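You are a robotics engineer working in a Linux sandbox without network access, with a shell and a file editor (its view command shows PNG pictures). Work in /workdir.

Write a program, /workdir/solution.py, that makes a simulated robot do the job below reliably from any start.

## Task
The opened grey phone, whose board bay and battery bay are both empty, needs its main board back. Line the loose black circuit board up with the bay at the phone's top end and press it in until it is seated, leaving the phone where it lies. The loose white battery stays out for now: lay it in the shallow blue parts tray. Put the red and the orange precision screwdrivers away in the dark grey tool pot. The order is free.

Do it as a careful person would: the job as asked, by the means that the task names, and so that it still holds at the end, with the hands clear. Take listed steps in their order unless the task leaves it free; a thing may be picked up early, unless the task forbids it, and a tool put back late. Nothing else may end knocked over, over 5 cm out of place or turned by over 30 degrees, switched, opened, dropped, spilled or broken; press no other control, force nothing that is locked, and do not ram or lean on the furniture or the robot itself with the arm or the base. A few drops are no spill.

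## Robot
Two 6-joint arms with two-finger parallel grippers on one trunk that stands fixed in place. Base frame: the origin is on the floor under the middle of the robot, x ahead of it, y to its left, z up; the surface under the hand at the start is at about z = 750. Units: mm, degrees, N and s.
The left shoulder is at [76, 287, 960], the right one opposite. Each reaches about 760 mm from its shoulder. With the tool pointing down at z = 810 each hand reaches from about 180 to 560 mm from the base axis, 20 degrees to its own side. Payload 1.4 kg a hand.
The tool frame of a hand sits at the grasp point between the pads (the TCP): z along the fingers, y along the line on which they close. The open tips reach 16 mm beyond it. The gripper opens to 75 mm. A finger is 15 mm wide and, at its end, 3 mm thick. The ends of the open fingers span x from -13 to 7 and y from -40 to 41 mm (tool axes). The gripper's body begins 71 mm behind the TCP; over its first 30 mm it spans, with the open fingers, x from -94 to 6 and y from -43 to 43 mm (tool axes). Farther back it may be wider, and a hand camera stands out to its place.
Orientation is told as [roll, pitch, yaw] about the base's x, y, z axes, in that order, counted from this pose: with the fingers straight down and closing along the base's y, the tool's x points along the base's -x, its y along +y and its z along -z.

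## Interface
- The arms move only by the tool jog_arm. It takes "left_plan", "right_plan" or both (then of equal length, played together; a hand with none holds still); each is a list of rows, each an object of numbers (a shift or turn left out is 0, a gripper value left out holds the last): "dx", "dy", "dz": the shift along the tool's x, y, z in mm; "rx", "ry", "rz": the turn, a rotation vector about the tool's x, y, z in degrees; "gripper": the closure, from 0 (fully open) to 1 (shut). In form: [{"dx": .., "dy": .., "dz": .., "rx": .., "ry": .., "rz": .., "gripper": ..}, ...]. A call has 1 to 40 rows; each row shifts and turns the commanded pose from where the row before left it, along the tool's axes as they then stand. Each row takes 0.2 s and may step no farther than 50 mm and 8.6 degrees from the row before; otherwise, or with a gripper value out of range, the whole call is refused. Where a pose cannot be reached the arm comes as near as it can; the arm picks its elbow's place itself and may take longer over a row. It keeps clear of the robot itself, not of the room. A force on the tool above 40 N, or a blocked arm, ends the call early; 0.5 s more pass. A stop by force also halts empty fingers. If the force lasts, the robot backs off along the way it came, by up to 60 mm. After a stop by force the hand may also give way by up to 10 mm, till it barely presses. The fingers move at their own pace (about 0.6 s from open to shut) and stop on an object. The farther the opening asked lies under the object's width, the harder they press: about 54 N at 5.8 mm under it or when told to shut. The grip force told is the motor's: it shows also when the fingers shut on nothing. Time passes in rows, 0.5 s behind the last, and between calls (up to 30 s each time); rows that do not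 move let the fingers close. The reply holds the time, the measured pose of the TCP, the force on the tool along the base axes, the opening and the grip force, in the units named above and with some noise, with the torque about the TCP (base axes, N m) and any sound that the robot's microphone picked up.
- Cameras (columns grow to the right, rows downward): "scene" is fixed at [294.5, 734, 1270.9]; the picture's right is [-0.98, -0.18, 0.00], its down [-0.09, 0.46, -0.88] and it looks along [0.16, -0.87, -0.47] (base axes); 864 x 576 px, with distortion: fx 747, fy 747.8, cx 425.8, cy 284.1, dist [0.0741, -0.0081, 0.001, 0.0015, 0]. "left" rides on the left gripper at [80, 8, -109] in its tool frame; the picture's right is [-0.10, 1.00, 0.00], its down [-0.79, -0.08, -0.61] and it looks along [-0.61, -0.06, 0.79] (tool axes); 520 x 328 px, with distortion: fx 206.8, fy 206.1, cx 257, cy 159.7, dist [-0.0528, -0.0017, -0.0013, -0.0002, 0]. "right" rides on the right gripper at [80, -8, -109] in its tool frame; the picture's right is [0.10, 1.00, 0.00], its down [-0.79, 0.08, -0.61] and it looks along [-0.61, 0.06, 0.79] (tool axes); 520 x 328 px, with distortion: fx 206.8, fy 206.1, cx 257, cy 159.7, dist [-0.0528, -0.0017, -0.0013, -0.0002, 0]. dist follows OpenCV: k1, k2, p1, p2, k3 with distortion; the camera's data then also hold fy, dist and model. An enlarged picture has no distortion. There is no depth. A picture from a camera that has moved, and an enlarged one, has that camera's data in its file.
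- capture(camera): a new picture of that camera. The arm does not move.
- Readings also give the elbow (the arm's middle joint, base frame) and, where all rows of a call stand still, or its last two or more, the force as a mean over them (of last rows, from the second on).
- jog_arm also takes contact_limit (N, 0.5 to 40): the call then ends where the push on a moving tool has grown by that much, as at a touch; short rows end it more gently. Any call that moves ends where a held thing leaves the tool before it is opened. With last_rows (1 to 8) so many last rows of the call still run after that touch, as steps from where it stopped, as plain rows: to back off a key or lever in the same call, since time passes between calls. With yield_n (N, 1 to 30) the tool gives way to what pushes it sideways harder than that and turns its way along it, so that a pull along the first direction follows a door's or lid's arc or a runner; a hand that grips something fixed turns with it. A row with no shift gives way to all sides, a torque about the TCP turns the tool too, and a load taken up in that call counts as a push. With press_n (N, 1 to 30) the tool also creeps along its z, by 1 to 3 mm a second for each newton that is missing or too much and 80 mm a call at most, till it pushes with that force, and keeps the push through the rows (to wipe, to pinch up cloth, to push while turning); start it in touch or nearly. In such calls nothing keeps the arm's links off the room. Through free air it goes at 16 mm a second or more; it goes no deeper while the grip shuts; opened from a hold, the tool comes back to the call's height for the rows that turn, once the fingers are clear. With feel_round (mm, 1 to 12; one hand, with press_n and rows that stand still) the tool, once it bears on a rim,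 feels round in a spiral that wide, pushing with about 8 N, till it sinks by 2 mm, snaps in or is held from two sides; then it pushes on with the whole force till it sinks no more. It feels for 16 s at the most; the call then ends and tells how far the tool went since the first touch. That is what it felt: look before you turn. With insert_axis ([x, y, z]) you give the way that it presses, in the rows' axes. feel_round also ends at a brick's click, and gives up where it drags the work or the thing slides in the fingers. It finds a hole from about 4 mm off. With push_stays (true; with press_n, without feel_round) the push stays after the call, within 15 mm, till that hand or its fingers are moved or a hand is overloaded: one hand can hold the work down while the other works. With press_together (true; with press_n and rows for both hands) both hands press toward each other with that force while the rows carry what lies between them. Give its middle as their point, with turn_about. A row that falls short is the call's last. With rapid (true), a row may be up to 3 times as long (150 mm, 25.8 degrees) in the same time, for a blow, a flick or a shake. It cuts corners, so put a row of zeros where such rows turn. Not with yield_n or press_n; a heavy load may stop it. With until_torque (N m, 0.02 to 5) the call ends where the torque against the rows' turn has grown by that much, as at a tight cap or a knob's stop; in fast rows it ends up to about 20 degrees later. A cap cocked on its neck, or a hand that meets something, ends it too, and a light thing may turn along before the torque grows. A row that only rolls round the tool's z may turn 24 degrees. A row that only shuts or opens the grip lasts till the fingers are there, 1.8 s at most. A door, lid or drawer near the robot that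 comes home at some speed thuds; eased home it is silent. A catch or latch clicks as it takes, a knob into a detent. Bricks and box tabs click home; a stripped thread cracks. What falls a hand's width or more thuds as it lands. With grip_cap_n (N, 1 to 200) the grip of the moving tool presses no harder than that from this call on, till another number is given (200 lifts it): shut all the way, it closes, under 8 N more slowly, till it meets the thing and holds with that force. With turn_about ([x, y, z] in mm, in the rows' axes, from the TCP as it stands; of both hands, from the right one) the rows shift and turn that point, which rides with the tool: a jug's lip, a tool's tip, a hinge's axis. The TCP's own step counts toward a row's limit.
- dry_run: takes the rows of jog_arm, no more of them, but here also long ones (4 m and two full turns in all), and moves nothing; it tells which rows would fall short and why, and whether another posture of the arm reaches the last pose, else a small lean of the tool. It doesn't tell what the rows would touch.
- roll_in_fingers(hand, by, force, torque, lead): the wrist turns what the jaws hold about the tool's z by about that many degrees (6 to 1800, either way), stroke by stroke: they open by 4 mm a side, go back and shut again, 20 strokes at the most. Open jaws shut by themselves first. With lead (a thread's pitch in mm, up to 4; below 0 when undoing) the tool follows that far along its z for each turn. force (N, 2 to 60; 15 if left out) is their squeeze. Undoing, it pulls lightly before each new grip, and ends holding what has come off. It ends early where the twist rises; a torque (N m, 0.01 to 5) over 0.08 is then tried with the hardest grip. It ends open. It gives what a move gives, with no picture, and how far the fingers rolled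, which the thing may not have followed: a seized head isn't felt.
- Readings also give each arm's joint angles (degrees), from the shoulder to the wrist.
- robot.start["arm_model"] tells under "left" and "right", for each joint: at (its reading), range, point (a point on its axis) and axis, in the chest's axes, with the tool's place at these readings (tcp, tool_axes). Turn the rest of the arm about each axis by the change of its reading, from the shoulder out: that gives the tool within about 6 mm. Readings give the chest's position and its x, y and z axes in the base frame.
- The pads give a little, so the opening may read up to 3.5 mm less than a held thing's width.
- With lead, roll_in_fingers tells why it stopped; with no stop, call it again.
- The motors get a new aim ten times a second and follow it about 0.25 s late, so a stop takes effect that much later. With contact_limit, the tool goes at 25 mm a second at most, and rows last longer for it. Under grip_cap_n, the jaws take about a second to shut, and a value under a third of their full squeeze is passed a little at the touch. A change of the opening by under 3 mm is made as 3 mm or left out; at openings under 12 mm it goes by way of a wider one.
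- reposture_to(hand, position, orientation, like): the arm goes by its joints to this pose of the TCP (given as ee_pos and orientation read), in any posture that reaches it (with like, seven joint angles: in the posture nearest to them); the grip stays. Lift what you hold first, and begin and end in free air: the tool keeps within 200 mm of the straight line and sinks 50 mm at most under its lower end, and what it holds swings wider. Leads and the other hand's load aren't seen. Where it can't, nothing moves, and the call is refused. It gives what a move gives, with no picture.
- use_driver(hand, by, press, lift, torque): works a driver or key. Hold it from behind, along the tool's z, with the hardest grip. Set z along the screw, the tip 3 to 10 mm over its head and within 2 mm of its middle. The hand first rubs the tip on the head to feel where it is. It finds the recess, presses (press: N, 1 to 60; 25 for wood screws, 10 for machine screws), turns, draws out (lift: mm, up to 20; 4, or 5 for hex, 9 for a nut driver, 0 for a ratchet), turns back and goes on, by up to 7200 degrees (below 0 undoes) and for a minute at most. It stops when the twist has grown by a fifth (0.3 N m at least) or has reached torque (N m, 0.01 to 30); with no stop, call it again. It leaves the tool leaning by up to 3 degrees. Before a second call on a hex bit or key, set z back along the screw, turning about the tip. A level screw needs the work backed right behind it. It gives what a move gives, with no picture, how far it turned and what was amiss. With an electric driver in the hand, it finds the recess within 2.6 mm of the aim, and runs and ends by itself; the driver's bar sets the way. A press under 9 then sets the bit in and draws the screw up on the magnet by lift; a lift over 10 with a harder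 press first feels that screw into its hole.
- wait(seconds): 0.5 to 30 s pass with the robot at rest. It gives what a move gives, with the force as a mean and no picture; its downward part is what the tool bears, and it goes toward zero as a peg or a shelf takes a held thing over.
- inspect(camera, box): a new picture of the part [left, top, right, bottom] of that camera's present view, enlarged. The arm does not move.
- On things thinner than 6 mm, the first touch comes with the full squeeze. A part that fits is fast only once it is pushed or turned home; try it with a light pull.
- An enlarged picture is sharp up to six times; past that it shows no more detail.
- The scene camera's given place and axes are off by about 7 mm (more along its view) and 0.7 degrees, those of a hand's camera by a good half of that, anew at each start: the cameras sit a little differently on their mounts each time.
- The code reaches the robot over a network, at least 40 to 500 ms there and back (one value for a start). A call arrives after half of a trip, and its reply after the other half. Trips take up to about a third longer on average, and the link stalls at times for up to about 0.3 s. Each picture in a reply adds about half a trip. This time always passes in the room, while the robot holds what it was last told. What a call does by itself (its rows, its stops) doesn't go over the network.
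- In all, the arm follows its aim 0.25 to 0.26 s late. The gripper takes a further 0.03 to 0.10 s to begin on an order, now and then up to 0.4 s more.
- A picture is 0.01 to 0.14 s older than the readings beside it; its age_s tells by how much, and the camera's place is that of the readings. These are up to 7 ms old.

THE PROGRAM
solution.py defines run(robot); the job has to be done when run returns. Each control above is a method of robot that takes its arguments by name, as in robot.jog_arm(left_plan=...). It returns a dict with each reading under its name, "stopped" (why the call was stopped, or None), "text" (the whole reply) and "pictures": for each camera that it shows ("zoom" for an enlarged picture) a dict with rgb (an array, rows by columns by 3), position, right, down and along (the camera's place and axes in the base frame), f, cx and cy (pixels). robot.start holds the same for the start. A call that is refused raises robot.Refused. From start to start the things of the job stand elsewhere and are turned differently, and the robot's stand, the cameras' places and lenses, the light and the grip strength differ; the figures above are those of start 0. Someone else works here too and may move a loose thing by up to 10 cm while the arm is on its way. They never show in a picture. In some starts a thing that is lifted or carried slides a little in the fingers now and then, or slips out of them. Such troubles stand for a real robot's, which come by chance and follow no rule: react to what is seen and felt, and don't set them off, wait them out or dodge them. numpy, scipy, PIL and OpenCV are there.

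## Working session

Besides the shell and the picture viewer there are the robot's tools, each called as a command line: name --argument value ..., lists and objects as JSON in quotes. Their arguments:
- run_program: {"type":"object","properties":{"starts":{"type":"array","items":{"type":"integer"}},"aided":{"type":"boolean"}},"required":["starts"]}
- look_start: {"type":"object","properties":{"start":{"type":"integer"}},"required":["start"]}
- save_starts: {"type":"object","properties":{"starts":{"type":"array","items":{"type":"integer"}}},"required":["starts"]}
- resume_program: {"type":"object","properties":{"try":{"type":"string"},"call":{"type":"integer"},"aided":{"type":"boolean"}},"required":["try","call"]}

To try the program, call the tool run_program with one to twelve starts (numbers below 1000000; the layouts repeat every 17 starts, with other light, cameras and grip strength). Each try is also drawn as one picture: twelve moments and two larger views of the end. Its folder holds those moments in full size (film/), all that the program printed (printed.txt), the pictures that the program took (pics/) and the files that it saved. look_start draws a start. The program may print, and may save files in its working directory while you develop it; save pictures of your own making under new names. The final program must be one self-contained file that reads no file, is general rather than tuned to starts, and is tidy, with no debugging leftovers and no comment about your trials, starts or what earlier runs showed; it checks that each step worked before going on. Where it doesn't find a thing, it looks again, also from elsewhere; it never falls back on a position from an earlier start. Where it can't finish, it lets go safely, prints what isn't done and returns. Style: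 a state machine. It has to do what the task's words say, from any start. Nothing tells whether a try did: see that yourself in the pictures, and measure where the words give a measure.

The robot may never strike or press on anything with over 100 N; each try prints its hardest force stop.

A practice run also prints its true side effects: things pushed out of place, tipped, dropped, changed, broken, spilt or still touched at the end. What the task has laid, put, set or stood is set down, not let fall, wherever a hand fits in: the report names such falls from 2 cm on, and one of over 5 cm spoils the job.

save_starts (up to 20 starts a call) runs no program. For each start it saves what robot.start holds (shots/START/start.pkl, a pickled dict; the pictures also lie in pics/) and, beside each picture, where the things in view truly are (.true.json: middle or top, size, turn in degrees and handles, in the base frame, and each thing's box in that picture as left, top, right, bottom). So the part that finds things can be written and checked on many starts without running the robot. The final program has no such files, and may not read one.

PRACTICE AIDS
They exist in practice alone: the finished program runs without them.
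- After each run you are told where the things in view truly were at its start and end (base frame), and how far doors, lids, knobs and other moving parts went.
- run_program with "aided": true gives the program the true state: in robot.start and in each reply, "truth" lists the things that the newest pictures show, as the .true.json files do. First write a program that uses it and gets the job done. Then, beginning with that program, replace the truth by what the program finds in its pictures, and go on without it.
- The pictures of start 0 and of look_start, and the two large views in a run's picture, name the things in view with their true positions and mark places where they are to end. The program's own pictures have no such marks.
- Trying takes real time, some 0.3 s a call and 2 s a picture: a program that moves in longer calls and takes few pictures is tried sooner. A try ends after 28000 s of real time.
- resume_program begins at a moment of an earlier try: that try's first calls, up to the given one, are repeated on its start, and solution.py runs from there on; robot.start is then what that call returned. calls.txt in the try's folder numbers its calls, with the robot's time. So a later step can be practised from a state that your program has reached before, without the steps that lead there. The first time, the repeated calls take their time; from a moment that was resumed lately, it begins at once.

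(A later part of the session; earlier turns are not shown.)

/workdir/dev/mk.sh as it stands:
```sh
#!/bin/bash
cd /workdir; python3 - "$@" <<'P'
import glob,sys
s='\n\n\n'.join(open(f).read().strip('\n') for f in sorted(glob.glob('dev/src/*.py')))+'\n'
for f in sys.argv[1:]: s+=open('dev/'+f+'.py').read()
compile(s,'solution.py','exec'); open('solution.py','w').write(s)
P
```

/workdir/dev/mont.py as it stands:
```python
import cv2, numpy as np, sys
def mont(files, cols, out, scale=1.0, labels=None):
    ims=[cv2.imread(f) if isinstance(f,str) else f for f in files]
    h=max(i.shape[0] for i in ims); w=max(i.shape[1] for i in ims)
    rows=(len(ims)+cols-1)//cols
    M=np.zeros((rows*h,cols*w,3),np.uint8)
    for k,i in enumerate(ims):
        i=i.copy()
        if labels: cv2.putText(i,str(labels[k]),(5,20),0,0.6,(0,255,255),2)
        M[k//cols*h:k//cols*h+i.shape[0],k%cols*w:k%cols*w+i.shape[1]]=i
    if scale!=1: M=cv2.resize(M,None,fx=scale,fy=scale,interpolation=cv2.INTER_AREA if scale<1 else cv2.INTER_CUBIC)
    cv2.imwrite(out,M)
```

```bash
cd /workdir; cat dev/src/50_plan.py
```

```text
# ---------------------------------------------------------------- planning

HOMES = {BOARD: PHONE, RED: POT, ORANGE: POT, BATTERY: TRAY}
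HOVER = 42.0
WAIST = 23.0
HARDEST_PUSH = 37


@dataclass
class Grasp:
    """A pinch from above, with the fingertips round the point (along, across, up) of the part."""
    cost: float
    along: float
    yaw: float
    lean: float
    roll: float
    width: float
    opening: float
    across: float = 0.0
    up: float = 0.0

    def tool(self, pose, height=0.0):
        """The tool's pose for the part at this pose."""
        toe = TIP + (0.45 * min(self.lean, 12), 0, 0)
        pivot = pose @ rigid((self.along, self.across, self.up + height + 4.5), (0, 0, self.yaw))
        return pivot @ rigid(turn=(self.roll, 0, 0)) @ rigid((0, 0, -4.5)) @ pointing(lean=self.lean) @ rigid(-toe)


def grasps(part):
    """The ways to take a part, best first. A screwdriver goes into the pot tip first, held at its
    waist; the other grasps serve to lay it elsewhere. The board is taken by its edges, or else by
    its camera block."""
    if part in DRIVERS:
        places = ((0, WAIST, 180, 7), (0.2, 44, 0, 7), (0.4, WAIST, 0, 7), (0.4, 44, 180, 7),
                  (4, 57, 180, 7), (4, 14, 0, 7), (7, 86, 180, 3))
        found = [Grasp(cost + lean / 10 + (roll / 10) ** 2, along, yaw, lean, roll, width, 26 - abs(roll) / 4)
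                 for cost, along, yaw, width in places
                 for lean in (0, 7, 14, 22, 30, 38) for roll in (0, -8, 8, -15, 15, -20, 20, -25, 25)]
    else:
        edges = {BOARD: ((0, 0, 64.5), (0.5, 180, 64.5), (2, 90, 44), (2, 270, 44)),
                 BATTERY: ((0, 90, 61.5), (0, 270, 61.5))}[part]
        block = ((2.7, 0, 18), (2.7, 180, 18), (4.2, 90, 9.5), (4.2, 270, 9.5)) * (part is BOARD)
        found = [Grasp(cost, 0, yaw, 0, 0, width, min(width + 14, WIDEST)) for cost, yaw, width in edges]
        found += [Grasp(cost, 12.45, yaw, 0, 0, width, width + 10, 17.55, 2.0) for cost, yaw, width in block]
        found = [replace(grasp, cost=grasp.cost + max(lean / 10, -lean / 2), lean=lean)
                 for grasp in found for lean in (0, 7, 14, 20, 26, -8)]
    return sorted(found, key=lambda grasp: grasp.cost)


def without(things, *parts):
    return {part: pose for part, pose in things.items() if part not in parts}


def over(base, part, pose, things):
    """Whether the middle of a part at this pose is over another thing."""
    return base in things and base.distance(things[base], [part.centre(pose)])[0] == 0


def fits(tool, opening, things):
    """Whether the hand has room at this pose."""
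    tips, body = (apply(tool, points) for points in hand_points(opening))
    tall = {part: pose for part, pose in things.items() if part.top > 50}
    return (room(tips, things) > 1.5 and room(tips, tall) > 12 and room(body, things) > 12
            and body[:, 2].min() > TABLE + 12 and off_trunk(tool))


def workable(arm, grasp, pose, things):
    """Whether the arm can take or lay a part at this pose."""
    tool = grasp.tool(pose)
    return fits(tool, grasp.opening, things) and arm.reaches(raised(tool, HOVER), tool)


def view_of(arm, point, things, load, leans, distances=(210, 280, 360), yaw=None):
    """A tool pose from which the camera sees this point clear of the fingers and their load."""
    straight = heading(point - arm.shoulder)
    asides = (0.33, -0.33) if len(load) else (0,)
    options = itertools.product(distances, (0, 25, -25), leans, asides)
    for distance, turn, lean, aside in sorted(options, key=lambda way: way[0] / 16 + abs(way[1]) / 6 + way[2]):
        turned = pointing((straight if yaw is None else yaw) + turn, lean)
        tool = rigid(point - distance * apply(turned, (-0.3, aside, 0.93))) @ turned @ rigid(-arm.mount[:3, 3])
        points = apply(tool, np.vstack([*hand_points(arm.width), load]))
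        if fits(tool, arm.width, things) and room(points, things) > 20 and arm.reaches(tool):
            return tool
    raise Setback("there is no place to look from")


def into_pot(arm, held, things, aside=0.0):
    """Three tool poses that take a screwdriver, `held` in the tool's frame, from over the pot down
    to its floor, or None. The driver slants so that the hand stays over the rim."""
    low, high = sorted(apply(held, [(0, 0, 4.5), (102, 0, 4.5)]), key=lambda end: -end[0])
    held_lean = heading((low[0] - high[0], high[2] - low[2]))
    pot, others = things[POT], without(things, POT, POTTED)
    hand = np.vstack(hand_points(18))
    options = []
    for turn, slope in itertools.product((0, 12, -12, 24, -24, 36, -36, 50, -50), (60, 66, 72)):
        yaw = heading(pot[:3, 3] - arm.shoulder) + turn
        back = (102 - WAIST) * np.cos(np.radians(slope)) / 2 + 2

        def tool(back, height):
            return (lying(*pot[:2, 3], yaw) @ rigid((-back, aside, height)) @ pointing(lean=held_lean + slope)
                    @ rigid(-low))

        drop = next((drop for drop in range(4, 30)
                     if room(apply(tool(back, POT_FLOOR + drop), hand), {POT: pot}) > 3), None)
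        if drop is not None:
            poses = [tool(11, POT.top + 32), tool(11, POT.top - 25), tool(back, POT_FLOOR + drop)]
            spare = min(room(apply(pose, hand), {p: at for p, at in others.items() if p.top > 50}) for pose in poses)
            if fits(poses[-1], 18, others):
                cost = abs(turn) / 25 + abs(slope - 65) / 10 + max(drop - 12, 0) / 4 + max(45 - spare, 0) / 8
                options.append((cost, poses))
    return next((poses for _, poses in sorted(options, key=lambda option: option[0]) if arm.reaches(*poses)), None)


def into_tray(arm, grasp, things):
    """The battery's pose in the tray that suits this grasp, or None."""
    poses = [things[TRAY] @ rigid((0, 0, TRAY_FLOOR), (0, 0, yaw)) for yaw in (90, 270)]
    poses.sort(key=lambda pose: grasp.tool(pose)[:3, 0] @ arm.outward(pose))
    return next((pose for pose in poses if workable(arm, grasp, pose, without(things, BATTERY, TRAY))), None)


def fingertips_at(point, yaw, lean):
    """The tool's pose with the shut fingertips on a point."""
    return Grasp(0, 0, yaw, lean, 0, 0, 0).tool(rigid(point))


def onto_board(arm, things):
    """A tool pose for the shut fingertips on the board in its bay that bears a hard push."""
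    point, others = np.r_[things[BOARD][:2, 3], TABLE + 7.5], without(things, BOARD, PHONE)
    for turn, lean in itertools.product((0, 35, -35, 70, -70), (0, 7, 14, -8, 20, 26)):
        tool = fingertips_at(point, heading(arm.pose[:3, 1]) - 90 + turn, lean)
        if fits(raised(tool, 4), 0, others) and arm.reaches(raised(tool, 20), tool):
            if off_trunk(arm.pose_at(arm.leading(arm.joints_for(tool, arm.seed), (0, 0, -HARDEST_PUSH)))):
                return tool
    raise Setback("the board can't be pressed")


def deliverable(arm, part, grasp, things):
    """Whether the arm can take the part to its home in this grasp, with some reach to spare."""
    home = HOMES[part]
    things = {**without(things, part), home: rigid(10 * arm.outward(things[home])) @ things[home]}
    if part is BOARD:
        return workable(arm, grasp, raised(things[PHONE], PHONE.top), without(things, PHONE))
    if part is BATTERY:
        return into_tray(arm, grasp, things) is not None
    return grasp.along == WAIST and grasp.yaw == 180 and grasp.lean < 15 and (
        into_pot(arm, inv(replace(grasp, roll=0).tool(np.eye(4))), things) is not None)


@dataclass
class Plan:
    """Which arm takes a part and how; with `stop`, it lays it there to be taken anew."""
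    arm: Arm
    grasp: Grasp
    stop: np.ndarray = None


def surroundings(part, things):
    """The things round a part. For one that may lie on the phone or in the tray, the phone is left
    out and the tray is hollow."""
    if not propped(things[part]):
        return without(things, part)
    return {TRAY_WALL if other is TRAY else other: pose for other, pose in without(things, part, PHONE).items()}


def homeward_plans(arms, part, things):
    """The plans by which the part could be taken home, wherever it lay; best first."""
    arms = sorted(arms, key=lambda arm: sum(norm(things[p][:3, 3] - arm.shoulder) for p in (part, HOMES[part])))
    plans, known = [], {}
    for grasp, arm in itertools.product(grasps(part), arms):
        key = (arm, grasp.along, grasp.yaw, grasp.lean)
        if key not in known:
            known[key] = deliverable(arm, part, grasp, things)
        if known[key]:
            plans.append(Plan(arm, grasp))
    return plans


def workable_plans(plans, pose, things, dearest=np.inf):
    return (plan for plan in plans if plan.grasp.cost <= dearest and workable(plan.arm, plan.grasp, pose, things))


def taking_plans(plans, part, things):
    """The plans that suit the part where it lies. The edges of a propped board give no sure hold."""
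    plans = [plan for plan in plans if plan.grasp.up or not (part is BOARD and propped(things[part]))]
    return workable_plans(plans, things[part], surroundings(part, things))


def inland(point, table):
    """How far a point lies within the points `table`, which are known to be on the table."""
    return cv2.pointPolygonTest(cv2.convexHull(np.array(table, np.float32)), tuple(map(float, point[:2])), True)


def free_places(part, things, table, near):
    """Poses for the part on bare table near a point."""
    grid = itertools.product(*(np.arange(low, high, 25) for low, high in zip(np.min(table, 0), np.max(table, 0))))
    spots = [spot for spot in grid if inland(spot, table) > 25]
    options = [(norm(spot - near[:2]) + abs(turn), spot, turn)
               for spot in spots for turn in (0, 30, -30, 60, -60, 90, -90, 120, -120, 150, -150)]
    for _, spot, turn in sorted(options):
        pose = lying(*spot, yaw_of(things[part]) + turn) @ rigid((*-part.middle, 0))
        if room(apply(pose, part.border()), without(things, part)) > 25:
            yield pose


def staged_plan(arms, part, things, table, homeward):
    """A plan that lays the part where one of the `homeward` plans suits it well."""
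    others = without(things, part)
    if POT in others:
        others[POTTED] = others[POT]
    takes = (Plan(arm, grasp) for grasp, arm in itertools.product(grasps(part), arms))
    takes = list(itertools.islice(taking_plans(takes, part, things), 24))
    if not (takes and homeward):
        return None
    near = homeward[0].arm.shoulder + 410 * homeward[0].arm.outward(things[part])
    for stop in itertools.islice(free_places(part, things, table, near), 400):
        easy = workable_plans(homeward, stop, others, homeward[0].grasp.cost + 0.1)
        if any(has_leeway(plan, stop, others) for plan in easy):
            for take in takes:
                if workable(take.arm, replace(take.grasp, roll=0), stop, others):
                    return replace(take, stop=stop)
    return None


def has_leeway(plan, pose, things):
    """Whether the plan still works for the part a little turned either way."""
    return all(workable(plan.arm, plan.grasp, pose @ rigid(turn=(0, 0, turn)), things) for turn in (-10, 10))


def make_plan(arms, part, things, table):
    homeward = homeward_plans(arms, part, things)
    direct = next(taking_plans(homeward, part, things), None)
    if direct and (direct.grasp.cost < 3.8 or part not in DRIVERS):
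        return direct
    return staged_plan(arms, part, things, table, homeward) or direct


def freeing_shifts(arm, part, things, table):
    """Level shifts that bring a part into the arm's easy reach and away from other things, best first.
    A battery that leans inside the tray is best shifted to the tray's middle."""
    options = []
    if part is BATTERY and over(TRAY, part, things[part], things) and gap(things[part], things[TRAY]) > 10:
        options.append((0, (things[TRAY] - things[part])[:3, 3] * (1, 1, 0)))
    for length, turn in itertools.product((30, 60), range(0, 360, 20)):
        shift = apply(rigid(turn=(0, 0, turn)), length * arm.outward(things[part]))
        pose = rigid(shift) @ things[part]
        spare = room(apply(pose, part.border()) * (1, 1, 0), without(things, part))
        if spare > 4 and inland(part.centre(pose), table) > 0:
            options.append((abs(norm((part.centre(pose) - arm.shoulder)[:2]) - 400) + 3 * max(25 - spare, 0), shift))
    return [shift for _, shift in sorted(options, key=lambda option: option[0])]


def drag_plan(arm, part, things, table):
    """A freeing shift by which the shut fingertips can take a part along, and the tool's pose at
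    the start: on top of a flat part, or on the table behind a screwdriver."""
    pose, others = things[part], surroundings(part, things)
    for shift in freeing_shifts(arm, part, things, table)[:12]:
        across = pose[:3, 1] @ shift / norm(shift)
        if part not in DRIVERS:
            points = [part.centre(pose)]
        else:
            points = [apply(pose, (x, -17 * np.sign(across), 0)) for x in (45, 20, 70, 5, 90) if abs(across) > 0.5]
            shift = shift * (1 + 10 / norm(shift))
        for point, turn, lean in itertools.product(points, (0, 40, -40), (*range(0, 43, 7), -8)):
            tool = fingertips_at(point, heading(arm.outward(pose)) + turn, lean)
            way = [raised(rigid(share * shift) @ tool, 0 if part in DRIVERS else 10) for share in (0, 0.5, 1)]
            if all(fits(stop, 0, others) for stop in way) and arm.reaches(raised(tool, 25), tool, way[-1]):
                return shift, tool
    raise Setback(f"the {part.name} can't be reached")
```

```bash
cd /workdir; sed -n 1,330p dev/src/60_job.py
```

```text
# ---------------------------------------------------------------- the job

VIEWS = [(side, rigid(place) @ pointing(yaw, lean)) for side, place, yaw, lean in (
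    ("left", (290, 150, 1000), 0, 5), ("right", (290, -150, 1000), 0, 5),
    ("left", (380, 200, 1030), 0, 39), ("right", (390, -150, 1030), 0, 30),
    ("left", (420, 30, 980), -15, 17), ("right", (420, -20, 1000), 30, 28),
    ("left", (330, 330, 1020), 10, 18), ("right", (340, -330, 980), -10, 10))]
PARKED = {side: rigid((210, 520 * sign, 1010)) @ pointing(60 * sign, 12) for side, sign in zip(SIDES, (1, -1))}
BAY_FRAME = np.array([(x, y, 3) for x in (-70, 30) for y in (-42, 42)])
TILES = [np.array([(left, 0.05), (left + 0.45, 0.5)]) for left in (0.275, 0, 0.55)]
NOTHING = np.zeros((0, 3))
SQUEEZE = {BOARD: 22.0, BATTERY: 25.0, RED: 45.0, ORANGE: 45.0}
TASKS = {BOARD: "the main board is not seated in the phone", RED: "the red screwdriver is not in the pot",
         ORANGE: "the orange screwdriver is not in the pot", BATTERY: "the battery is not in the tray"}
FARTHEST = 900.0
TRIES = 7


class Job:
    """The state machine. Each state is a method that returns the next; a Setback leads to `recover`."""

    def __init__(self, robot):
        self.robot, self.troubles = robot, (Setback, robot.Refused, np.linalg.LinAlgError, cv2.error)
        self.arms = {side: Arm(robot, side) for side in SIDES}
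        self.where, self.table = {}, []
        self.done, self.tries, self.rounds = set(), Counter(), Counter()
        self.arm = self.arms["left"]
        self.part = self.plan = self.held = self.origin = None
        self.scene = Picture(robot.start["pictures"]["scene"])
        self.pot_in_scene, self.bottle_seen_from = None, np.inf

    def run(self):
        state = self.survey
        while state:
            try:
                state = state()
            except self.troubles as trouble:
                print(f"{state.__name__}: {trouble}")
                state = self.choose if state == self.recover else self.recover
        print("; ".join(task for part, task in TASKS.items() if part not in self.done) or "all is done")

    def again(self, step, limit):
        """Counts a step's rounds within the present try."""
        self.rounds[step] += 1
        if self.rounds[step] > limit:
            raise Setback(f"too many rounds of {step}")

    def complete(self, finding):
        print(f"the {self.part.name} {finding}")
        self.done.add(self.part)
        return self.choose

    # ------------------------------------------------------------ moving

    def things(self):
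        """What the hands must keep clear of."""
        return self.where if self.held is None else without(self.where, self.part)

    def load(self):
        if self.held is None:
            return NOTHING
        return apply(self.held, np.vstack([self.part.border(), self.part.block()]))

    def park(self, arm):
        if norm(arm.pose[:3, 3] - PARKED[arm.side][:3, 3]) > 30:
            arm.travel(PARKED[arm.side], self.where, NOTHING)

    def go(self, arm, pose):
        """Takes one arm to a pose, with the other out of its way."""
        if self.pot_in_scene is None:
            self.watch_pot()
        for other in self.arms.values():
            if other is not arm:
                self.park(other)
        self.arm = arm
        arm.travel(pose, self.things(), self.load())
        self.check_hold()
        self.watch_pot()

    def rise(self, height):
        """Lifts the hand straight up, drawing it in where its reach ends."""
        arm = self.arm
        for inward in (0, 0.2, 0.5):
            goal = rigid(height * ((0, 0, 1) - inward * arm.outward(arm.pose))) @ arm.pose
            if arm.joints_for(goal, arm.joints, 1.0) is not None:
                break
        arm.move(goal)
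        arm.restate()

    def touch_down(self, pose):
        """Lowers the tool to a pose at which something bears it, and leans on that lightly."""
        self.arm.move(raised(pose, -1.5), pace=4)
        self.arm.follow([self.arm.joints], (0, 0, -3))

    def lift_off(self, height):
        """Takes the fingertips off what they push on, and opens them."""
        self.arm.relax()
        self.rise(height)
        self.arm.grip(WIDEST)

    def holding(self):
        return self.held is not None and abs(self.arm.width - self.plan.grasp.width) < 4

    def check_hold(self):
        if self.held is not None and not self.holding():
            raise Setback(f"the {self.part.name} is not in the fingers")

    def release(self, spare):
        self.held, self.arm.astray = None, True
        self.arm.grip(max(self.arm.width + spare, 15))

    def lay(self, pose):
        """Sets the held part down at a pose and lifts the hand off it."""
        tool = replace(self.plan.grasp, roll=0).tool(pose) if self.part in DRIVERS else pose @ inv(self.held)
        self.arm.settle(raised(tool, 22), level=1.5, height=4)
        self.check_hold()
        self.touch_down(tool)
        self.arm.relax()
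        self.release(7)
        self.where[self.part] = pose
        self.rise(HOVER)

    # ------------------------------------------------------------ looking

    def picture(self, points=None):
        return self.arm.picture(points).covered_by(apply(self.arm.pose, self.load()))

    def note(self, part, pose):
        if part is POT and (POT not in self.where or gap(pose, self.where[POT]) > 35):
            self.pot_in_scene = None
        self.where[part] = pose
        if part is POT and POTTED in self.where:
            self.where[POTTED] = pose
        self.table.extend(apply(pose, part.corners())[:, :2])

    def footing(self, part, pose):
        """How high the phone or the tray holds the part off the table."""
        return max([height for base, height in ((PHONE, PHONE.top), (TRAY, TRAY_FLOOR))
                    if part in HOMES and over(base, part, pose, self.where)], default=0.0)

    def sight(self, part, guess, radius=25.0, new=False):
        """Looks closely for a part near `guess` and notes its pose; tells whether it is there. The
        phone may show only in part, so it is also tried as it was turned before."""
        centre = part.centre(guess)
        doubt = 0.07 * norm(centre - (self.arm.pose @ self.arm.mount)[:3, 3])
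        extent = np.diag([part.radius + radius / 2] * 2 + [doubt + 25 * (part is POT)])
        picture = self.picture(centre + np.vstack([extent, -extent]))
        for guest in (BOARD, BATTERY):
            if part in (PHONE, TRAY) and guest in self.things():
                picture = picture.covered_by(apply(self.where[guest], guest.block()))
        unturned = [yaw_of(guess) + np.arange(-9, 10, 3)] if part is PHONE else []
        for yaws in (part.YAWS, *unturned):
            for score, pose in match(part, self.past_pot(part, picture), centre[:2], radius, 0.6 * part.grain, yaws):
                pose = self.refine(part, picture, pose, guess) if score > (part.NEW if new else part.KNOWN) else None
                if pose is not None:
                    self.note(part, pose)
                    return True
        return False

    def refine(self, part, picture, flat, guess):
        """The exact pose of a part that seems to lie flat on the table here, or None."""
        footing = self.footing(part, flat)
        if part in DRIVERS:
            pose = trace(part, picture, raised(flat, footing))
            return pose if pose is None else right_way_round(part, picture, pose, guess)
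        if part not in HOMES:
            return self.arm.measure(part, picture, on_rim(picture, flat) if part is POT else flat, part.SUPPORT)
        pose = find_propped(part, picture, flat) if self.neighbours(part, flat, 40) else None
        off_table = pose is not None and (tilt_of(pose) > 4.5 or pose[2, 3] > TABLE + 4.5)
        if footing or off_table and self.neighbours(part, flat, 3) & {PHONE, TRAY}:
            return pose
        level = self.arm.measure(part, picture, flat, part.SUPPORT)
        return pose if level is None else level

    def neighbours(self, part, pose, within):
        """The other things that are so near to the part at this pose."""
        border = apply(pose, part.border())
        return {other for other, at in without(self.where, part).items() if room(border, {other: at}) < within}

    def past_pot(self, part, picture):
        """The picture without the pot and what may stand in it, for a screwdriver sought on the table."""
        if part not in DRIVERS or POT not in self.where:
            return picture
        return picture.covered_by(apply(self.where[POT], POT.rings(0, POTTED.top)))

    def scan(self, part, picture, middle, radius):
        """Seeks a part in a whole view and sights the likeliest places; tells whether it is found."""
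        found = match(part, self.past_pot(part, picture), middle, radius, max(part.grain, 2.0), part.YAWS, 3)
        return any(self.sight(part, guess, 15, new=True) for score, guess in found
                   if score > part.LIKELY and PEDESTAL_FRONT < part.centre(guess)[0] < FARTHEST)

    def confirm(self, part, radius=25.0):
        """Sights a part where it was seen last, or else round about; if it is gone, it is forgotten."""
        last = self.where[part]
        if not (self.sight(part, last, radius) or self.scan(part, self.picture(), part.centre(last)[:2], 130)):
            del self.where[part]
            raise Setback(f"the {part.name} is not where it was")

    def confirm_among(self, part, *bases):
        """Confirms a part, and first those of the bases that may bear it or be in the fingers' way."""
        for base in bases:
            if base in self.neighbours(part, self.where[part], 70):
                self.sight(base, self.where[base], 50)
        self.confirm(part, 38)

    def spot_bottle(self, picture):
        """Notes the bottle where this picture shows it from nearer than any before."""
        pose = find_bottle(picture)
        if pose is not None and gap(pose, picture.pose) < max(self.bottle_seen_from, 400):
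            self.where[BOTTLE], self.bottle_seen_from = pose, gap(pose, picture.pose)

    def watch_pot(self):
        """The pot is tall enough to be in the hands' way, so the fixed camera tells if it is moved."""
        if POT not in self.where:
            return
        before = self.pot_in_scene
        near = self.where[POT] if before is None else before
        box = self.scene.box(self.scene.project(apply(near, POT.corners(110, POT.top))))
        pose = find_pot(Picture(self.robot.inspect(camera="scene", box=box)["pictures"]["zoom"]), near)
        if pose is not None:
            if before is not None and gap(pose, before) > 18:
                self.note(POT, rigid((pose - before)[:3, 3]) @ self.where[POT])
            self.pot_in_scene = pose

    def take_post(self, side, view):
        """Brings an arm to a view, with open fingers whose place its camera knows."""
        arm = self.arms[side]
        self.go(arm, view)
        if arm.width < WIDEST - 2:
            arm.grip(WIDEST)
        if not arm.knows_fingers:
            arm.find_fingers()

    def search(self, wanted, views):
        """Looks from one place after another till these things are found."""
        for side, view in views:
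            missing = [part for part in wanted if part not in self.where]
            if not missing:
                return
            if not self.arms[side].reaches(view):
                continue
            self.take_post(side, view)
            picture = self.arm.picture()
            middle = picture.on_level(picture.centre * (1, 0.6), 0)[0, :2]
            for part in missing:
                self.scan(part, self.arm.develop(picture), middle, 300)
            self.spot_bottle(picture)
            for tile in TILES:
                if POT in wanted and POT not in self.where:
                    self.scan(POT, self.arm.enlarged(tile * picture.size), middle, 350)

    def nearer_arm(self, part):
        return min(self.arms.values(), key=lambda arm: norm(part.centre(self.where[part]) - arm.shoulder))

    def look_at(self, point, **options):
        self.go(self.arm, view_of(self.arm, point, self.things(), self.load(), **options))

    def look_over(self, part, distances):
        """Confirms a part from above, with the nearer arm."""
        self.arm = self.nearer_arm(part)
        self.look_at(part.centre(self.where[part]), leans=(0, 7, 14, 26, 38), distances=distances)
        self.arm.grip(WIDEST)
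        self.confirm_among(part, PHONE, TRAY)

    def look_in_hand(self):
        """Measures how the part lies in the fingers."""
        arm, part = self.arm, self.part
        self.check_hold()
        guess = arm.pose @ self.held
        picture = arm.picture(apply(guess, part.corners(12)))
        if part in DRIVERS:
            pose = trace(part, picture, guess)
        else:
            pose = pinpoint(part, picture, [guess], 14, (-6, -3, 0, 3, 6), (3, 3, 3, 5, 5, 3), 0.58)
        if pose is not None:
            self.held = inv(arm.pose) @ pose
        return pose is not None

    def look_at_bay(self, guess):
        """Measures the phone and the board over it; returns the board's pose in the phone's frame."""
        arm = self.arm
        picture = arm.picture(apply(self.where[PHONE], np.vstack([BAY_FRAME, apply(guess, BOARD.corners(8))])))
        cover = apply(self.where[PHONE] @ guess, BOARD.block())
        phone = arm.measure(PHONE, picture.covered_by(cover), self.where[PHONE], 0.8, (2, 2, 0.7))
        if phone is not None:
            self.where[PHONE] = phone
        yaws = range(-12, 13, 3)
        board = pinpoint(BOARD, arm.develop(picture), [self.where[PHONE] @ guess], 14, yaws, [3] * 6, 0.45)
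        if board is None:
            raise Setback("the board is not seen over its bay")
        return inv(self.where[PHONE]) @ board

    # ------------------------------------------------------------ states: finding and taking

    def survey(self):
        self.spot_bottle(self.scene)
        self.search((PHONE, BOARD, BATTERY, TRAY, RED, ORANGE, POT), VIEWS[:4])
        for side, view in VIEWS[:2]:
            if not self.arms[side].knows_fingers:
                self.take_post(side, view)
                for part in (PHONE, BATTERY):
                    if part in self.where:
                        self.sight(part, self.where[part], 45)
        if BOTTLE in self.where and self.bottle_seen_from > 380:
            self.arm = self.nearer_arm(BOTTLE)
            self.look_at(BOTTLE.centre(self.where[BOTTLE]), distances=(400, 470), leans=(35, 45))
            self.spot_bottle(self.picture())
        return self.choose

    def choose(self):
        """Starts a try at the open task that has had the fewest."""
        self.held = None
        self.rounds.clear()
        open_tasks = [part for part in HOMES
                      if part not in self.done and self.tries[part] < TRIES and not self.pinned(part)]
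        if not open_tasks:
            return self.finish
        self.part = min(open_tasks, key=lambda part: self.tries[part] // 3)
        self.tries[self.part] += 1
        return self.locate

    def pinned(self, part):
        """Whether a screwdriver lies on the part."""
        return part in self.where and part not in DRIVERS and any(
            part.distance(self.where[part], apply(self.where[driver], driver.border())).min() == 0
            for driver in DRIVERS if driver in self.where)

    def locate(self):
        part, home = self.part, HOMES[self.part]
        self.search((home, part), VIEWS)
```

```bash
cd /workdir; sed -n 331,640p dev/src/60_job.py; cat dev/wrap.py dev/sh.py dev/s.py dev/lib.py
```

```text
        if home is POT and POT in self.where and part not in self.where:
            self.arm = self.nearer_arm(POT)
            return self.check_pot
        for thing in (home, part):
            if thing not in self.where:
                self.tries[part] += 2
                raise Setback(f"the {thing.name} is not to be seen")
        return self.visit_pot if home is POT and POTTED not in self.where else self.approach

    def visit_pot(self):
        """Measures the pot from near, as the hand has to keep clear of it when it takes a screwdriver."""
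        self.arm = self.nearer_arm(POT)
        self.look_at(POT.centre(self.where[POT]), leans=(15, 25, 35, 45))
        self.confirm(POT, 50)
        return self.approach

    def approach(self):
        """Goes over the part and makes sure that the grasp still suits it."""
        self.again("approaching", 8)
        part, pose = self.part, self.where[self.part]
        if part not in DRIVERS and gap(pose, self.where[HOMES[part]]) < 25 and not self.rounds["checking"]:
            return self.visit_home
        self.plan = make_plan(self.arms.values(), part, self.where, self.table)
        if self.plan is None:
            return self.fetch
        arm, grasp = self.plan.arm, self.plan.grasp
        self.go(arm, grasp.tool(pose, HOVER))
        arm.grip(WIDEST)
        self.confirm_among(part, TRAY)
        return self.take if self.suits(25) else self.approach

    def visit_home(self):
        """Has a part checked that was found at its home."""
        self.look_over(self.part, (170, 210, 280))
        return self.check_bay if self.part is BOARD else self.check_tray

    def suits(self, leeway):
        """Whether the hand is nearly over its grasp, gets there and has room there."""
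        arm, grasp = self.plan.arm, self.plan.grasp
        tool = grasp.tool(self.where[self.part])
        close = gap(tool, arm.pose) < leeway and norm(turn_of(inv(tool) @ arm.pose)) < 15
        reached = all(arm.joints_for(raised(tool, height), arm.joints, 1.0) is not None for height in (20, 0))
        return close and reached and fits(tool, grasp.opening, surroundings(self.part, self.where))

    def take(self):
        arm, grasp, part = self.arm, self.plan.grasp, self.part
        if part in DRIVERS:
            arm.grip(grasp.opening)
        arm.move(grasp.tool(self.where[part], 20))
        self.confirm(part, 15)
        if arm.width > grasp.opening + 4:
            arm.grip(grasp.opening)
        if not self.suits(12):
            self.rise(25)
            return self.approach
        self.origin = self.where[part]
        arm.settle(grasp.tool(self.origin, 14 if part in DRIVERS else 9), tries=4)
        if propped(self.origin) and part is not BOARD:
            arm.move(grasp.tool(self.origin, 1), pace=3)
            arm.settle(grasp.tool(self.origin, 1), level=2, height=0.8, turn=2, tries=3)
        else:
            self.touch_down(grasp.tool(self.origin))
        height = grasp.tool(self.origin)[2, 3]
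        if part in DRIVERS and abs(arm.pose[2, 3] - height) > 3.5 and not self.rounds["feeling"]:
            self.again("feeling", 1)
            arm.learn_height(height)
            self.rise(20)
            return self.take
        if grasp.roll:
            arm.grip(13)
            arm.follow([arm.joints], (0, 0, -4))
        arm.grip(0, SQUEEZE[part])
        self.held = inv(grasp.tool(np.eye(4)))
        self.check_hold()
        self.rise(HOVER - 10)
        self.look_in_hand()
        if self.plan.stop is not None:
            return self.lay_nearer
        return {PHONE: self.line_up, TRAY: self.lay_in_tray, POT: self.stand_in_pot}[HOMES[part]]

    def lay_nearer(self):
        grasp, stop = replace(self.plan.grasp, roll=0), self.plan.stop
        self.go(self.arm, grasp.tool(stop, HOVER))
        if not fits(grasp.tool(stop), grasp.opening, self.things()):
            raise Setback("the place is no longer free")
        self.lay(stop)
        self.confirm(self.part)
        return self.approach

    def fetch(self):
        """Drags a part that no grasp suits to where it lies flat, free and nearer."""
        part, before = self.part, self.where[self.part]
        arm = self.nearer_arm(part)
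        shift, tool = drag_plan(arm, part, self.where, self.table)
        self.go(arm, raised(tool, 25))
        self.confirm(part, 35)
        moved = part.centre(self.where[part]) - part.centre(before)
        if norm(moved) > 25:
            return self.approach
        tool = rigid(moved) @ tool
        arm.grip(0)
        arm.settle(raised(tool, 12), level=2)
        self.touch_down(tool)
        arm.drag(shift, 2 if part in DRIVERS else 7)
        self.lift_off(HOVER)
        self.where[part] = rigid(shift) @ self.where[part]
        self.confirm(part, 65)
        return self.approach

    # ------------------------------------------------------------ states: the board

    def line_up(self):
        """Brings the board just over its bay and lets it in."""
        arm = self.arm

        def tool(height):
            return raised(self.where[PHONE], height) @ inv(self.held)

        beyond = rigid(-32 * tool(0)[:3, 0] * (1, 1, 0)) @ tool(32)
        self.go(arm, beyond if arm.reaches(beyond) and fits(beyond, arm.width, self.things()) else tool(45))
        self.confirm(PHONE, 35)
        arm.move(tool(24))
        for height in (24, 9.5, 9, 9, 9, 9):
            if height < 24:
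                arm.move(tool(height), pace=5)
                arm.settle(tool(height), level=0.5, height=1.2, turn=0.6, tries=10)
            self.check_hold()
            board = self.look_at_bay(inv(self.where[PHONE]) @ arm.pose @ self.held)
            self.held = inv(arm.pose) @ self.where[PHONE] @ board
            if norm(board[:2, 3]) < 0.8 and board[2, 3] < 11 and norm(turn_of(board)) < 1.5:
                break
        self.release(11)
        self.where[BOARD] = raised(self.where[PHONE], BAY_FLOOR)
        self.rounds["pressing"] = 0
        self.rise(22)
        arm.grip(WIDEST)
        return self.check_bay

    def check_bay(self):
        """Has a board that lies in its bay pressed till it is seated; one on the rim is taken anew."""
        self.again("checking", 9)
        board = self.look_at_bay(inv(self.where[PHONE]) @ self.where[BOARD])
        self.where[BOARD] = self.where[PHONE] @ board
        miss, height, presses = norm(board[:2, 3]), board[2, 3], self.rounds["pressing"]
        snapped = any(arm.snapped for arm in self.arms.values())
        if snapped or presses > 1 and miss < 0.8 and height < BAY_FLOOR:
            if miss > 4:
                raise Setback("the board is not seen in its bay")
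            return self.complete("has snapped into its bay" if snapped else "is pressed down in its bay")
        in_bay = miss < 1.5 and height < 7.2 and abs(yaw_of(board)) < 2
        return self.press if in_bay and presses < 2 else self.approach

    def press(self):
        """Pushes straight down with the shut fingertips, ever harder, till the board snaps home."""
        self.rounds["pressing"] += 1
        arm = self.arm
        tool = onto_board(arm, self.where)
        if gap(tool, arm.pose) > 30:
            self.go(arm, raised(tool, 25))
        arm.grip(0)
        arm.move(raised(tool, 10))
        arm.settle(raised(tool, 10), level=1.5, tries=3)
        self.touch_down(tool)
        touch = arm.joints
        try:
            for push in range(7, HARDEST_PUSH + 1, 3):
                if not (arm.snapped or arm.astray):
                    arm.follow([touch] * 2, (0, 0, -push))
        except Setback as stop:
            print(f"the push has ended: {stop}")
        self.lift_off(26)
        return self.check_bay

    # ------------------------------------------------------------ states: the battery

    def lay_in_tray(self):
        def goal():
            pose = into_tray(self.arm, self.plan.grasp, self.where)
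            if pose is None:
                raise Setback("the tray is out of reach")
            return pose

        self.go(self.arm, raised(goal(), HOVER) @ inv(self.held))
        self.confirm(TRAY)
        self.look_in_hand()
        self.lay(goal())
        return self.check_tray

    def check_tray(self):
        """The battery must lie flat within the tray's wall; else it is taken anew."""
        self.again("checking", 9)
        self.arm.grip(WIDEST)
        self.confirm(BATTERY, 35)
        self.sight(TRAY, self.where[TRAY], 15)
        corners = apply(inv(self.where[TRAY]) @ self.where[BATTERY], BATTERY.corners())
        if (np.abs(corners[:, :2]) > TRAY.half).any() or corners[:, 2].max() > 10:
            return self.approach
        return self.complete("lies flat in the tray")

    # ------------------------------------------------------------ states: the screwdrivers

    def stand_in_pot(self):
        arm = self.arm

        def poses():
            way = into_pot(arm, self.held, self.things(), 4 if POTTED in self.where else -4)
            if way is None:
                raise Setback("the pot is out of reach")
            return way

        self.look_at(POT.centre(self.where[POT]), yaw=heading(poses()[0][:3, 2]), leans=(25, 35, 45))
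        self.confirm(POT, 50)
        self.look_in_hand()
        above, inside, down = poses()
        self.go(arm, above)
        arm.settle(above, level=2, height=4, turn=2, tries=3)
        self.check_hold()
        arm.move(inside, pace=8)
        arm.move(down, pace=6)
        arm.settle(down, level=3, height=3, turn=3, tries=2)
        self.check_hold()
        if self.handle_shows():
            raise Setback(f"the {self.part.name} has missed the pot")
        self.release(9)
        del self.where[self.part]
        self.where[POTTED] = self.where[POT]
        arm.move(rigid((0, 0, 14)) @ arm.pose @ rigid((0, 0, -35)))
        arm.move(rigid((0, 0, 50)) @ arm.pose @ rigid((0, 0, -30)), pace=20)
        return self.check_pot

    def handle_shows(self):
        """Whether the lower end of the held screwdriver's handle is in view, not behind the pot's wall."""
        pose = self.arm.pose @ self.held
        x, _, handle, _ = strip(self.part, self.arm.picture(apply(pose, self.part.corners(12))), pose)
        return (handle[x > 50].sum(1) > 6).sum() > 14

    def check_pot(self):
        """The pot must stand with the screwdriver's colour in its mouth; else that is sought round it."""
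        part = self.part
        self.arm.grip(WIDEST)
        for leans in ((15, 25, 35, 45), (35, 45)):
            self.look_at(POT.centre(self.where[POT]), leans=leans)
            self.confirm(POT)
            if shows_in_pot(part, self.arm, self.where[POT]):
                self.where[POTTED] = self.where[POT]
                return self.complete("stands in the pot")
            if self.scan(part, self.picture(), self.where[POT][:2, 3], 130):
                return self.approach
        self.tries[part] += 1
        raise Setback(f"the {part.name} is not seen in the pot")

    # ------------------------------------------------------------ states: trouble and the end

    def recover(self):
        """Lays back what is still held, frees the hand and looks for the part; one that can't be
        confirmed is forgotten, and so sought anew."""
        arm, part = self.arm, self.part
        arm.astray = True
        try:
            if self.held is not None:
                arm.pinch(SQUEEZE[part])
                lost = arm.pose @ self.held
                self.where[part] = lying(*part.centre(lost)[:2], yaw_of(lost)) @ rigid((*-part.middle, 0))
            if self.held is not None and 1.5 < arm.width < self.plan.grasp.width + 4:
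                self.plan.grasp = replace(self.plan.grasp, roll=0, width=arm.width)
                self.rise(100 if part in DRIVERS else 25)
                self.go(arm, self.plan.grasp.tool(self.origin, HOVER))
                self.lay(self.origin)
        finally:
            if self.held is not None:
                self.release(8)
            if arm.pose[2, 3] < TABLE + 150:
                self.rise(50)
            arm.grip(WIDEST)
        try:
            if part in self.where:
                self.look_over(part, (280, 360))
        except Setback:
            self.where.pop(part, None)
            raise
        return self.choose

    def finish(self):
        for arm in self.arms.values():
            try:
                self.park(arm)
            except self.troubles as trouble:
                print(f"the {arm.side} arm stays where it is: {trouble}")


def shows_in_pot(driver, arm, pot):
    """Whether the screwdriver's colour is seen in or just over the pot's mouth."""
    mouth = apply(pot, np.vstack([POT.corners(-7, POT.top), POT.corners(0, POT.top + 25)]))
    picture = arm.picture(mouth)
    inside = picture.covered_by(mouth).hidden > picture.hidden
    colours = tones(cv2.GaussianBlur(picture.rgb, (0, 0), 1.5))[inside]
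    hue = tones(driver.paint[tuple(driver.cell(np.array((45.0, 0.0))).astype(int))])[1:]
    along, across = colours[:, 1:] @ hue / norm(hue), colours[:, 1:] @ (hue[::-1] * (1, -1)) / norm(hue)
    return np.mean((along > 0.6 * norm(hue)) & (np.abs(across) < 0.3 * along)) > 0.003


def run(robot):
    Job(robot).run()


# ---------------------------------------------------------------- DEV ONLY
import pickle, time, traceback, os, functools
LOG=[]
np.set_printoptions(precision=1,suppress=True,linewidth=170)
_f=open('dev.txt','w')
def say(*a): print('%3d'%len(LOG),*a,file=_f); _f.flush()
def P(T): return 'None' if T is None else '[%.1f %.1f %.1f | %.1f %.1f %.1f]'%(*T[:3,3],*turn_of(T))
def PT(T): return '[%.1f %.1f %.1f | %.1f %.1f %.1f]'%(*T[:3,3],*Rotation.from_matrix((T@pointing())[:3,:3]).as_euler('xyz',degrees=True))
class Logged:
    def __init__(s,r): s._r=r; s.start=r.start; s.Refused=r.Refused; LOG.append(('start',{},r.start))
    def __getattr__(s,n):
        def f(**k):
            r=getattr(s._r,n)(**k); LOG.append((n,dict(k),r))
            extra=[l for l in r['text'].split('\n') if n=='jog_arm' and not l.startswith(('left','right','chest','clock','stops so'))]
            extra+=[l[:150] for l in r['text'].split('\n') if 'out of reach' in l and n=='jog_arm']
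            if extra: say('   !!',extra, r.get(JOB[0].arm.side+'_wrist_force'))
            return r
        return f
JOB=[None]
TN={BOARD:'black main',PHONE:'grey phone',BATTERY:'white phone',TRAY:'tray',RED:'red prec',ORANGE:'orange prec',POT:'pot',BOTTLE:'bottle'}
def truth(name):
    for _,_,r in LOG[::-1]:
        for t in r.get('truth',[]):
            if name in t['name'] and 'centre' in t and 'goal' not in t['name'] and 'key' not in t['name']: return t
def err(part,pose):
    t=truth(TN[part])
    if t is None or pose is None: return ''
    return 'err %s true %s y%d t%d'%(part.centre(pose)[:2]-t['centre'][:2],[int(v) for v in t['centre']],t['yaw'],t['tilt'])
LAST={}
def _hook(owner,name,after=None,before=None):
    g=owner if isinstance(owner,dict) else None
    f=g[name] if g else getattr(owner,name)
    @functools.wraps(f)
    def w(*a,**k):
        if before: before(*a,**k)
        r=f(*a,**k)
        if after: after(r,*a,**k)
        return r
    if g: g[name]=w
    else: setattr(owner,name,w)
def _pic(r,arm,*a,**k): LOG[-1][1].update(pose=r.pose,hidden=np.packbits(r.hidden),tool=arm.pose)
_hook(Arm,'picture',_pic); _hook(Arm,'enlarged',_pic)
def _dev(r,arm,pic): [e[1].update(pose=r.pose) for e in LOG[-1:] if e[2].get('pictures') and len(r.rgb)==len(list(e[2]['pictures'].values())[0]['rgb'])]
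_hook(Arm,'develop',_dev)
def _m(r,part,pic,c,rad,*a,**k):
    LAST['m']=r[0][0] if r else -1
    if rad>125: say('   wide',part.name,' '.join('%.2f(%d,%d)'%(s,*part.centre(p)[:2]) for s,p in r))
_hook(globals(),'match',_m)
_hook(globals(),'fit_contour',lambda r,pic,c,pl,cov,*a,**k:LAST.update(f='sup %.2f sh %.2f'%(r.support,r.shown)+(' X%.0f'%(r.values[:16]@np.linalg.solve(cov[:16,:16],r.values[:16])) if len(cov)>16 else '')))
def _s(r,job,part,guess,*a,**k):
    LOG[-1][1].update(thing=part.name,found=job.where.get(part) if r else None,guess=guess)
    say('  sight',job.arm.side[0],part.name,'OK' if r else 'NO','m %.2f'%LAST.get('m',0),LAST.get('f'),(P(job.where[part])+err(part,job.where[part])) if r else part.centre(guess))
_hook(Job,'sight',_s,lambda *a,**k:LAST.clear())
_hook(globals(),'find_bottle',lambda r,*a:say('  bottle',P(r),err(BOTTLE,r)))
_hook(globals(),'find_pot',lambda r,*a:(LOG[-1][1].update(thing=POT.name,found=r,guess=a[1]),say('  scenepot',r is not None,'m %.2f'%LAST.get('m',0),LAST.get('f'),err(POT,r))))
_hook(Arm,'find_fingers',lambda r,a:say('  fingers',LAST['f'],a.errors[6:9]))
def _h(r,job):
    LOG[-1][1].update(thing=job.part.name,found=job.arm.pose@job.held)
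    say('  hand',r,'m %.2f'%LAST.get('m',0),LAST.get('f'),'w',job.arm.width,P(job.plan.grasp.tool(np.eye(4))@job.held),err(job.part,job.arm.pose@job.held))
_hook(Job,'look_in_hand',_h)
def _b(r,job,g):
    LOG[-1][1].update(thing=BOARD.name,found=job.where[PHONE]@r,phone=job.where[PHONE]); t=truth('black main'); p=truth('opened grey')
    say('  bay',P(r),LAST.get('f'),'ph',LAST.get('ph'),t and (np.subtract(t['centre'],p['centre'])-(50,0,0),t['yaw']-p['yaw'],t['tilt'],t['foot_top_z']))
_hook(Job,'look_at_bay',_b)
_hook(Arm,'measure',lambda r,*a,**k:LAST.update(ph=LAST['f']))
_hook(globals(),'make_plan',lambda p,*a:say('  plan',p and (p.arm.side,p.grasp,P(p.stop))))
_hook(globals(),'shows_in_pot',lambda r,*a:say('  shows',r))
_hook(Job,'handle_shows',lambda r,job:say('  handle_shows',r))
_hook(globals(),'drag_plan',lambda r,*a:say('  drag',r[0],PT(r[1])))
_hook(Job,'touch_down',lambda r,job,pose:say('  touch',(job.arm.pose-pose)[:3,3],LOG[-1][2][job.arm.side+'_wrist_force']))
_hook(Job,'release',None,lambda job,s:say('  release',PT(job.arm.pose),job.arm.width))
for _n in 'survey locate visit_pot approach take lay_nearer fetch line_up check_bay visit_home press lay_in_tray check_tray stand_in_pot check_pot recover finish'.split():
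    _hook(Job,_n,None,lambda job,_n=_n:(JOB.__setitem__(0,job),say(_n.upper(),job.part and job.part.name)))
_print=print
def print(*a,**k):
    if 'file' not in k: say('PRINT',*a)
    _print(*a,**k)
_run=run
def run(robot):
    try: _run(Logged(robot))
    except Exception: say(traceback.format_exc()); _print('CRASH',traceback.format_exc()[-400:])
    finally: pickle.dump(LOG,open('log.pkl','wb'))
from lib import *
# usage: sh.py run cols scale idx...   (idx = the number printed in dev.txt)
L=load(sys.argv[1]); ims=[];lab=[]
for i in map(int,sys.argv[4:]):
    j=i-1
    while not L[j][2].get('pictures'): j-=1
    pic=picof(L[j]); k=L[j][1]; sc=float(sys.argv[3]); im=draw(pic,[],sc=sc)
    if os.environ.get('G'): im=(255*(im/255.)**float(os.environ['G'])).astype(np.uint8)
    if 'thing' in k and not os.environ.get('RAW'):
        part=PARTS[k['thing']]
        for key,p,col in (('found',part,(0,255,0)),('phone',PHONE,(0,0,255)))+((('guess',part,(255,0,255)),) if k.get('found') is None else ()):
            if k.get(key) is not None: im=draw(pic,pic.project(apply(k[key],p.edges((inv(k[key])@pic.pose)[:3,3]).points)),col,im=im,sc=sc)
    ims.append(im); lab.append(i)
mont(ims,int(sys.argv[2]),'/workdir/view/a.png',1,lab)
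import sys,glob,re
AB={'main board':'B','red screwdriver':'R','orange screwdriver':'O','battery':'T'}
for d in sorted(glob.glob(f'/workdir/runs/{sys.argv[1]}*')):
    out=[];last=None
    for l in open(d+'/dev.txt'):
        m=re.match(r' *(\d+) ([A-Z_]{4,}) ?(.*)',l)
        if m and m[2]=='PRINT': out.append('\n   %s PRINT %s\n   '%(m[1],m[3][:110]))
        elif m:
            if m[2] in('SURVEY','LOCATE') and AB.get(m[3])==last: continue
            if AB.get(m[3])!=last: last=AB.get(m[3]); out.append('| %s@%s:'%(last,m[1]))
            if m[2]!='LOCATE': out.append({'APPROACH':'a','TAKE':'t','LINE_UP':'lu','CHECK_BAY':'cb','PRESS':'p','STAND_IN_POT':'pot','CHECK_POT':'cp','LAY_NEARER':'ln','LAY_IN_TRAY':'tray','CHECK_TRAY':'ct'}.get(m[2],m[2]))
        elif '!!' in l and 'snap' not in l and 'stopped' not in l: out.append('<%s>'%l.strip()[:70])
        elif 'snap' in l: out.append('snap%.0f'%float(l.split(',')[-1].strip(' ]\n')))
        elif re.search('hand False',l): out.append('(h-)')
        elif re.search(' shows False|handle_shows True',l): out.append('(%s)'%l.strip())
        elif re.search(' sight .* NO',l) and last: out.append('n')
        elif 'handle_shows' in l: pass
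        elif 'Traceback' in l or 'Error' in l: out.append(l)
    print(d.split('/')[-1],' '.join(out))
import glob, pickle, sys, time, os
sys.path.insert(0,'/workdir/dev')
from mont import mont
_src=''.join(open(f).read() for f in sorted(glob.glob('/workdir/dev/src/*.py')))
open('/tmp/_sol.py','w').write(_src)
exec(compile(_src,'/tmp/_sol.py','exec'))
np.set_printoptions(precision=2,suppress=True,linewidth=170)
def load(run): return pickle.load(open(glob.glob(f'/workdir/runs/{run}*/log.pkl')[0],'rb'))
def draw(pic,pts,col=(0,255,0),im=None,sc=1):
    if im is None:
        im=np.ascontiguousarray(np.clip(pic.rgb,0,255).astype(np.uint8)[:,:,::-1])
        if sc!=1: im=cv2.resize(im,None,fx=sc,fy=sc,interpolation=cv2.INTER_CUBIC)
    for u in pts:
        if np.isfinite(u).all() and abs(u).max()<5000: cv2.circle(im,tuple(np.round(((u+0.5)*sc-0.5)*16).astype(int)),10,col,-1,cv2.LINE_AA,4)
    return im
NAMES={'black main':BOARD,'grey phone':PHONE,'white phone':BATTERY,'tray':TRAY,'red prec':RED,'orange prec':ORANGE,'pot':POT}
PARTS={p.name:p for p in (BOARD,PHONE,BATTERY,TRAY,RED,ORANGE,POT)}
def picof(entry):
    n,k,r=entry; d=list(r['pictures'].values())[0]; pic=Picture(d)
    if 'pose' in k: pic.pose=k['pose']; pic.hidden=np.unpackbits(k['hidden'])[:pic.hidden.size].reshape(pic.hidden.shape)
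    return pic
```

```bash
cd /workdir; dev/mk.sh wrap; for s in 410 411; do echo == $s; cat runs/045_start$s/printed.txt; done; cat dev/mk_batt.py dev/t_batt.py dev/pv.py
```

```text
== 410
the main board has snapped into its bay
the red screwdriver stands in the pot
lay_nearer: a pose is out of reach
the orange screwdriver stands in the pot
take: the battery is not where it was
fetch: the battery is not where it was
take: the battery is not in the fingers
recover: the battery is not where it was
take: the battery is not where it was
fetch: the battery is not where it was
fetch: the battery is not where it was
fetch: the battery is not where it was
the battery is not in the tray
== 411
the main board has snapped into its bay
the red screwdriver stands in the pot
the orange screwdriver stands in the pot
approach: too many rounds of approaching
approach: too many rounds of approaching
approach: too many rounds of approaching
approach: too many rounds of approaching
approach: too many rounds of approaching
approach: too many rounds of approaching
approach: too many rounds of approaching
the battery is not in the tray
from lib import *
Z=[];W=[]
for f in sorted(glob.glob('/workdir/runs/*/log.pkl')):
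    try: L=pickle.load(open(f,'rb'))
    except Exception as e: continue
    run=f.split('/')[3]; tr=None; nw=0
    for i,e in enumerate(L):
        for t in e[2].get('truth',[]):
            if 'white phone' in t['name'] and 'goal' not in t['name'] and 'centre' in t: tr=t
        k=e[1]
        if not e[2].get('pictures') or 'hidden' not in k: continue
        pic=picof(e); pic.rgb=pic.rgb.astype(np.uint8); d=dict(pic.__dict__)
        if k.get('thing')=='battery' and 'guess' in k: Z.append((run,i+1,d,k['guess'],k.get('found'),tr and tr['centre']))
        elif e[0]=='capture' and i<40 and nw<3: nw+=1; W.append((run,i+1,d,tr and tr['centre']))
pickle.dump((Z,W),open('/tmp/batt.pkl','wb')); print(len(Z),len(W))
from lib import *
from multiprocessing import Pool
Z,W=pickle.load(open('/tmp/batt.pkl','rb'))
def P_(d):
    p=Picture.__new__(Picture); p.__dict__.update(d); p.rgb=p.rgb.astype(np.float32); return p
def purple(pic,pose):
    def tone(x0,x1):
        pts=np.array([(x,y,4) for x in np.linspace(x0,x1,7) for y in np.linspace(-33,33,23)])
        px=pic.project(apply(pose,pts)); sh=pic.shows(px)
        if sh.sum()<10: return np.full(3,np.nan)
        return np.mean(tones(pic.sample(px[None])[0])[sh],0)
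    d=tone(-29,-20.5)-tone(-15,28); return d[1]>0.04 and d[2]<-0.1
def variant(name):
    p=copy.copy(BATTERY); base=Part.features
    def f(rgb,grain):
        im=base(p,rgb,grain)
        if name=='cur': return im
        if name[0]=='w': return im*np.float32([float(x) for x in name[1:].split(',')])
        t=tones(rgb); rg=t[...,1]; bg=t[...,1]/2-t[...,2]
        k,lo=[float(x) for x in name[1:].split(',')]
        pur=np.clip(np.minimum(rg+lo,0.5*bg),0,0.2)
        return np.dstack([im[...,0],k*pur]).astype(np.float32)
    p.features=f; return p
def one(a):
    name,kind,j=a; p=variant(name)
    if kind=='z':
        run,i,d,guess,found,tr=Z[j]; pic=P_(d); r=match(p,pic,BATTERY.centre(guess)[:2],60,1.5,p.YAWS,3)
    else:
        run,i,d,tr=W[j]; pic=P_(d); r=match(p,pic,pic.on_level(pic.centre*(1,0.6),0)[0,:2],300,2.5,p.YAWS,3)
    t=[s for s,q in r if purple(pic,q) and tr and norm(BATTERY.centre(q)[:2]-tr[:2])<75]; f=[s for s,q in r if s not in t]
    return (run,i,max(t,default=np.nan),max(f,default=0))
if __name__=='__main__':
    cv2.setNumThreads(1)
    with Pool(os.cpu_count()) as pool:
        for name in sys.argv[1:]:
            for kind,n in (('z',len(Z)),('w',len(W))):
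                R=pool.map(one,[(name,kind,j) for j in range(n)]); A=np.array([r[2:] for r in R])
                print(name,kind,'true n',np.isfinite(A[:,0]).sum(),np.nanpercentile(A[:,0],[0,5,25,50]),'false',np.percentile(A[:,1],[50,90,98,100]),'true<false',(A[:,0]<A[:,1]).sum(),flush=True)
                pickle.dump(R,open(f'/tmp/R_{name}_{kind}.pkl','wb'))
import sys,glob,cv2; sys.path.insert(0,'/workdir/dev')
from mont import mont
# usage: pv.py run first last cols scale : hand-camera pictures of an unlogged run
import json,os
fs=[f for f in sorted(glob.glob(f'/workdir/runs/{sys.argv[1]}*/pics/*.png'),key=lambda f:int(os.path.basename(f).split('_')[0])) if int(sys.argv[2])<=int(os.path.basename(f).split('_')[0])<=int(sys.argv[3])]
fs=[f for f in fs if cv2.imread(f).shape[1]<600]
mont([cv2.imread(f) for f in fs],int(sys.argv[4]),sys.argv[6] if len(sys.argv)>6 else '/workdir/view/a.png',float(sys.argv[5]),[os.path.basename(f)[:-4] for f in fs])
print(len(fs))
```

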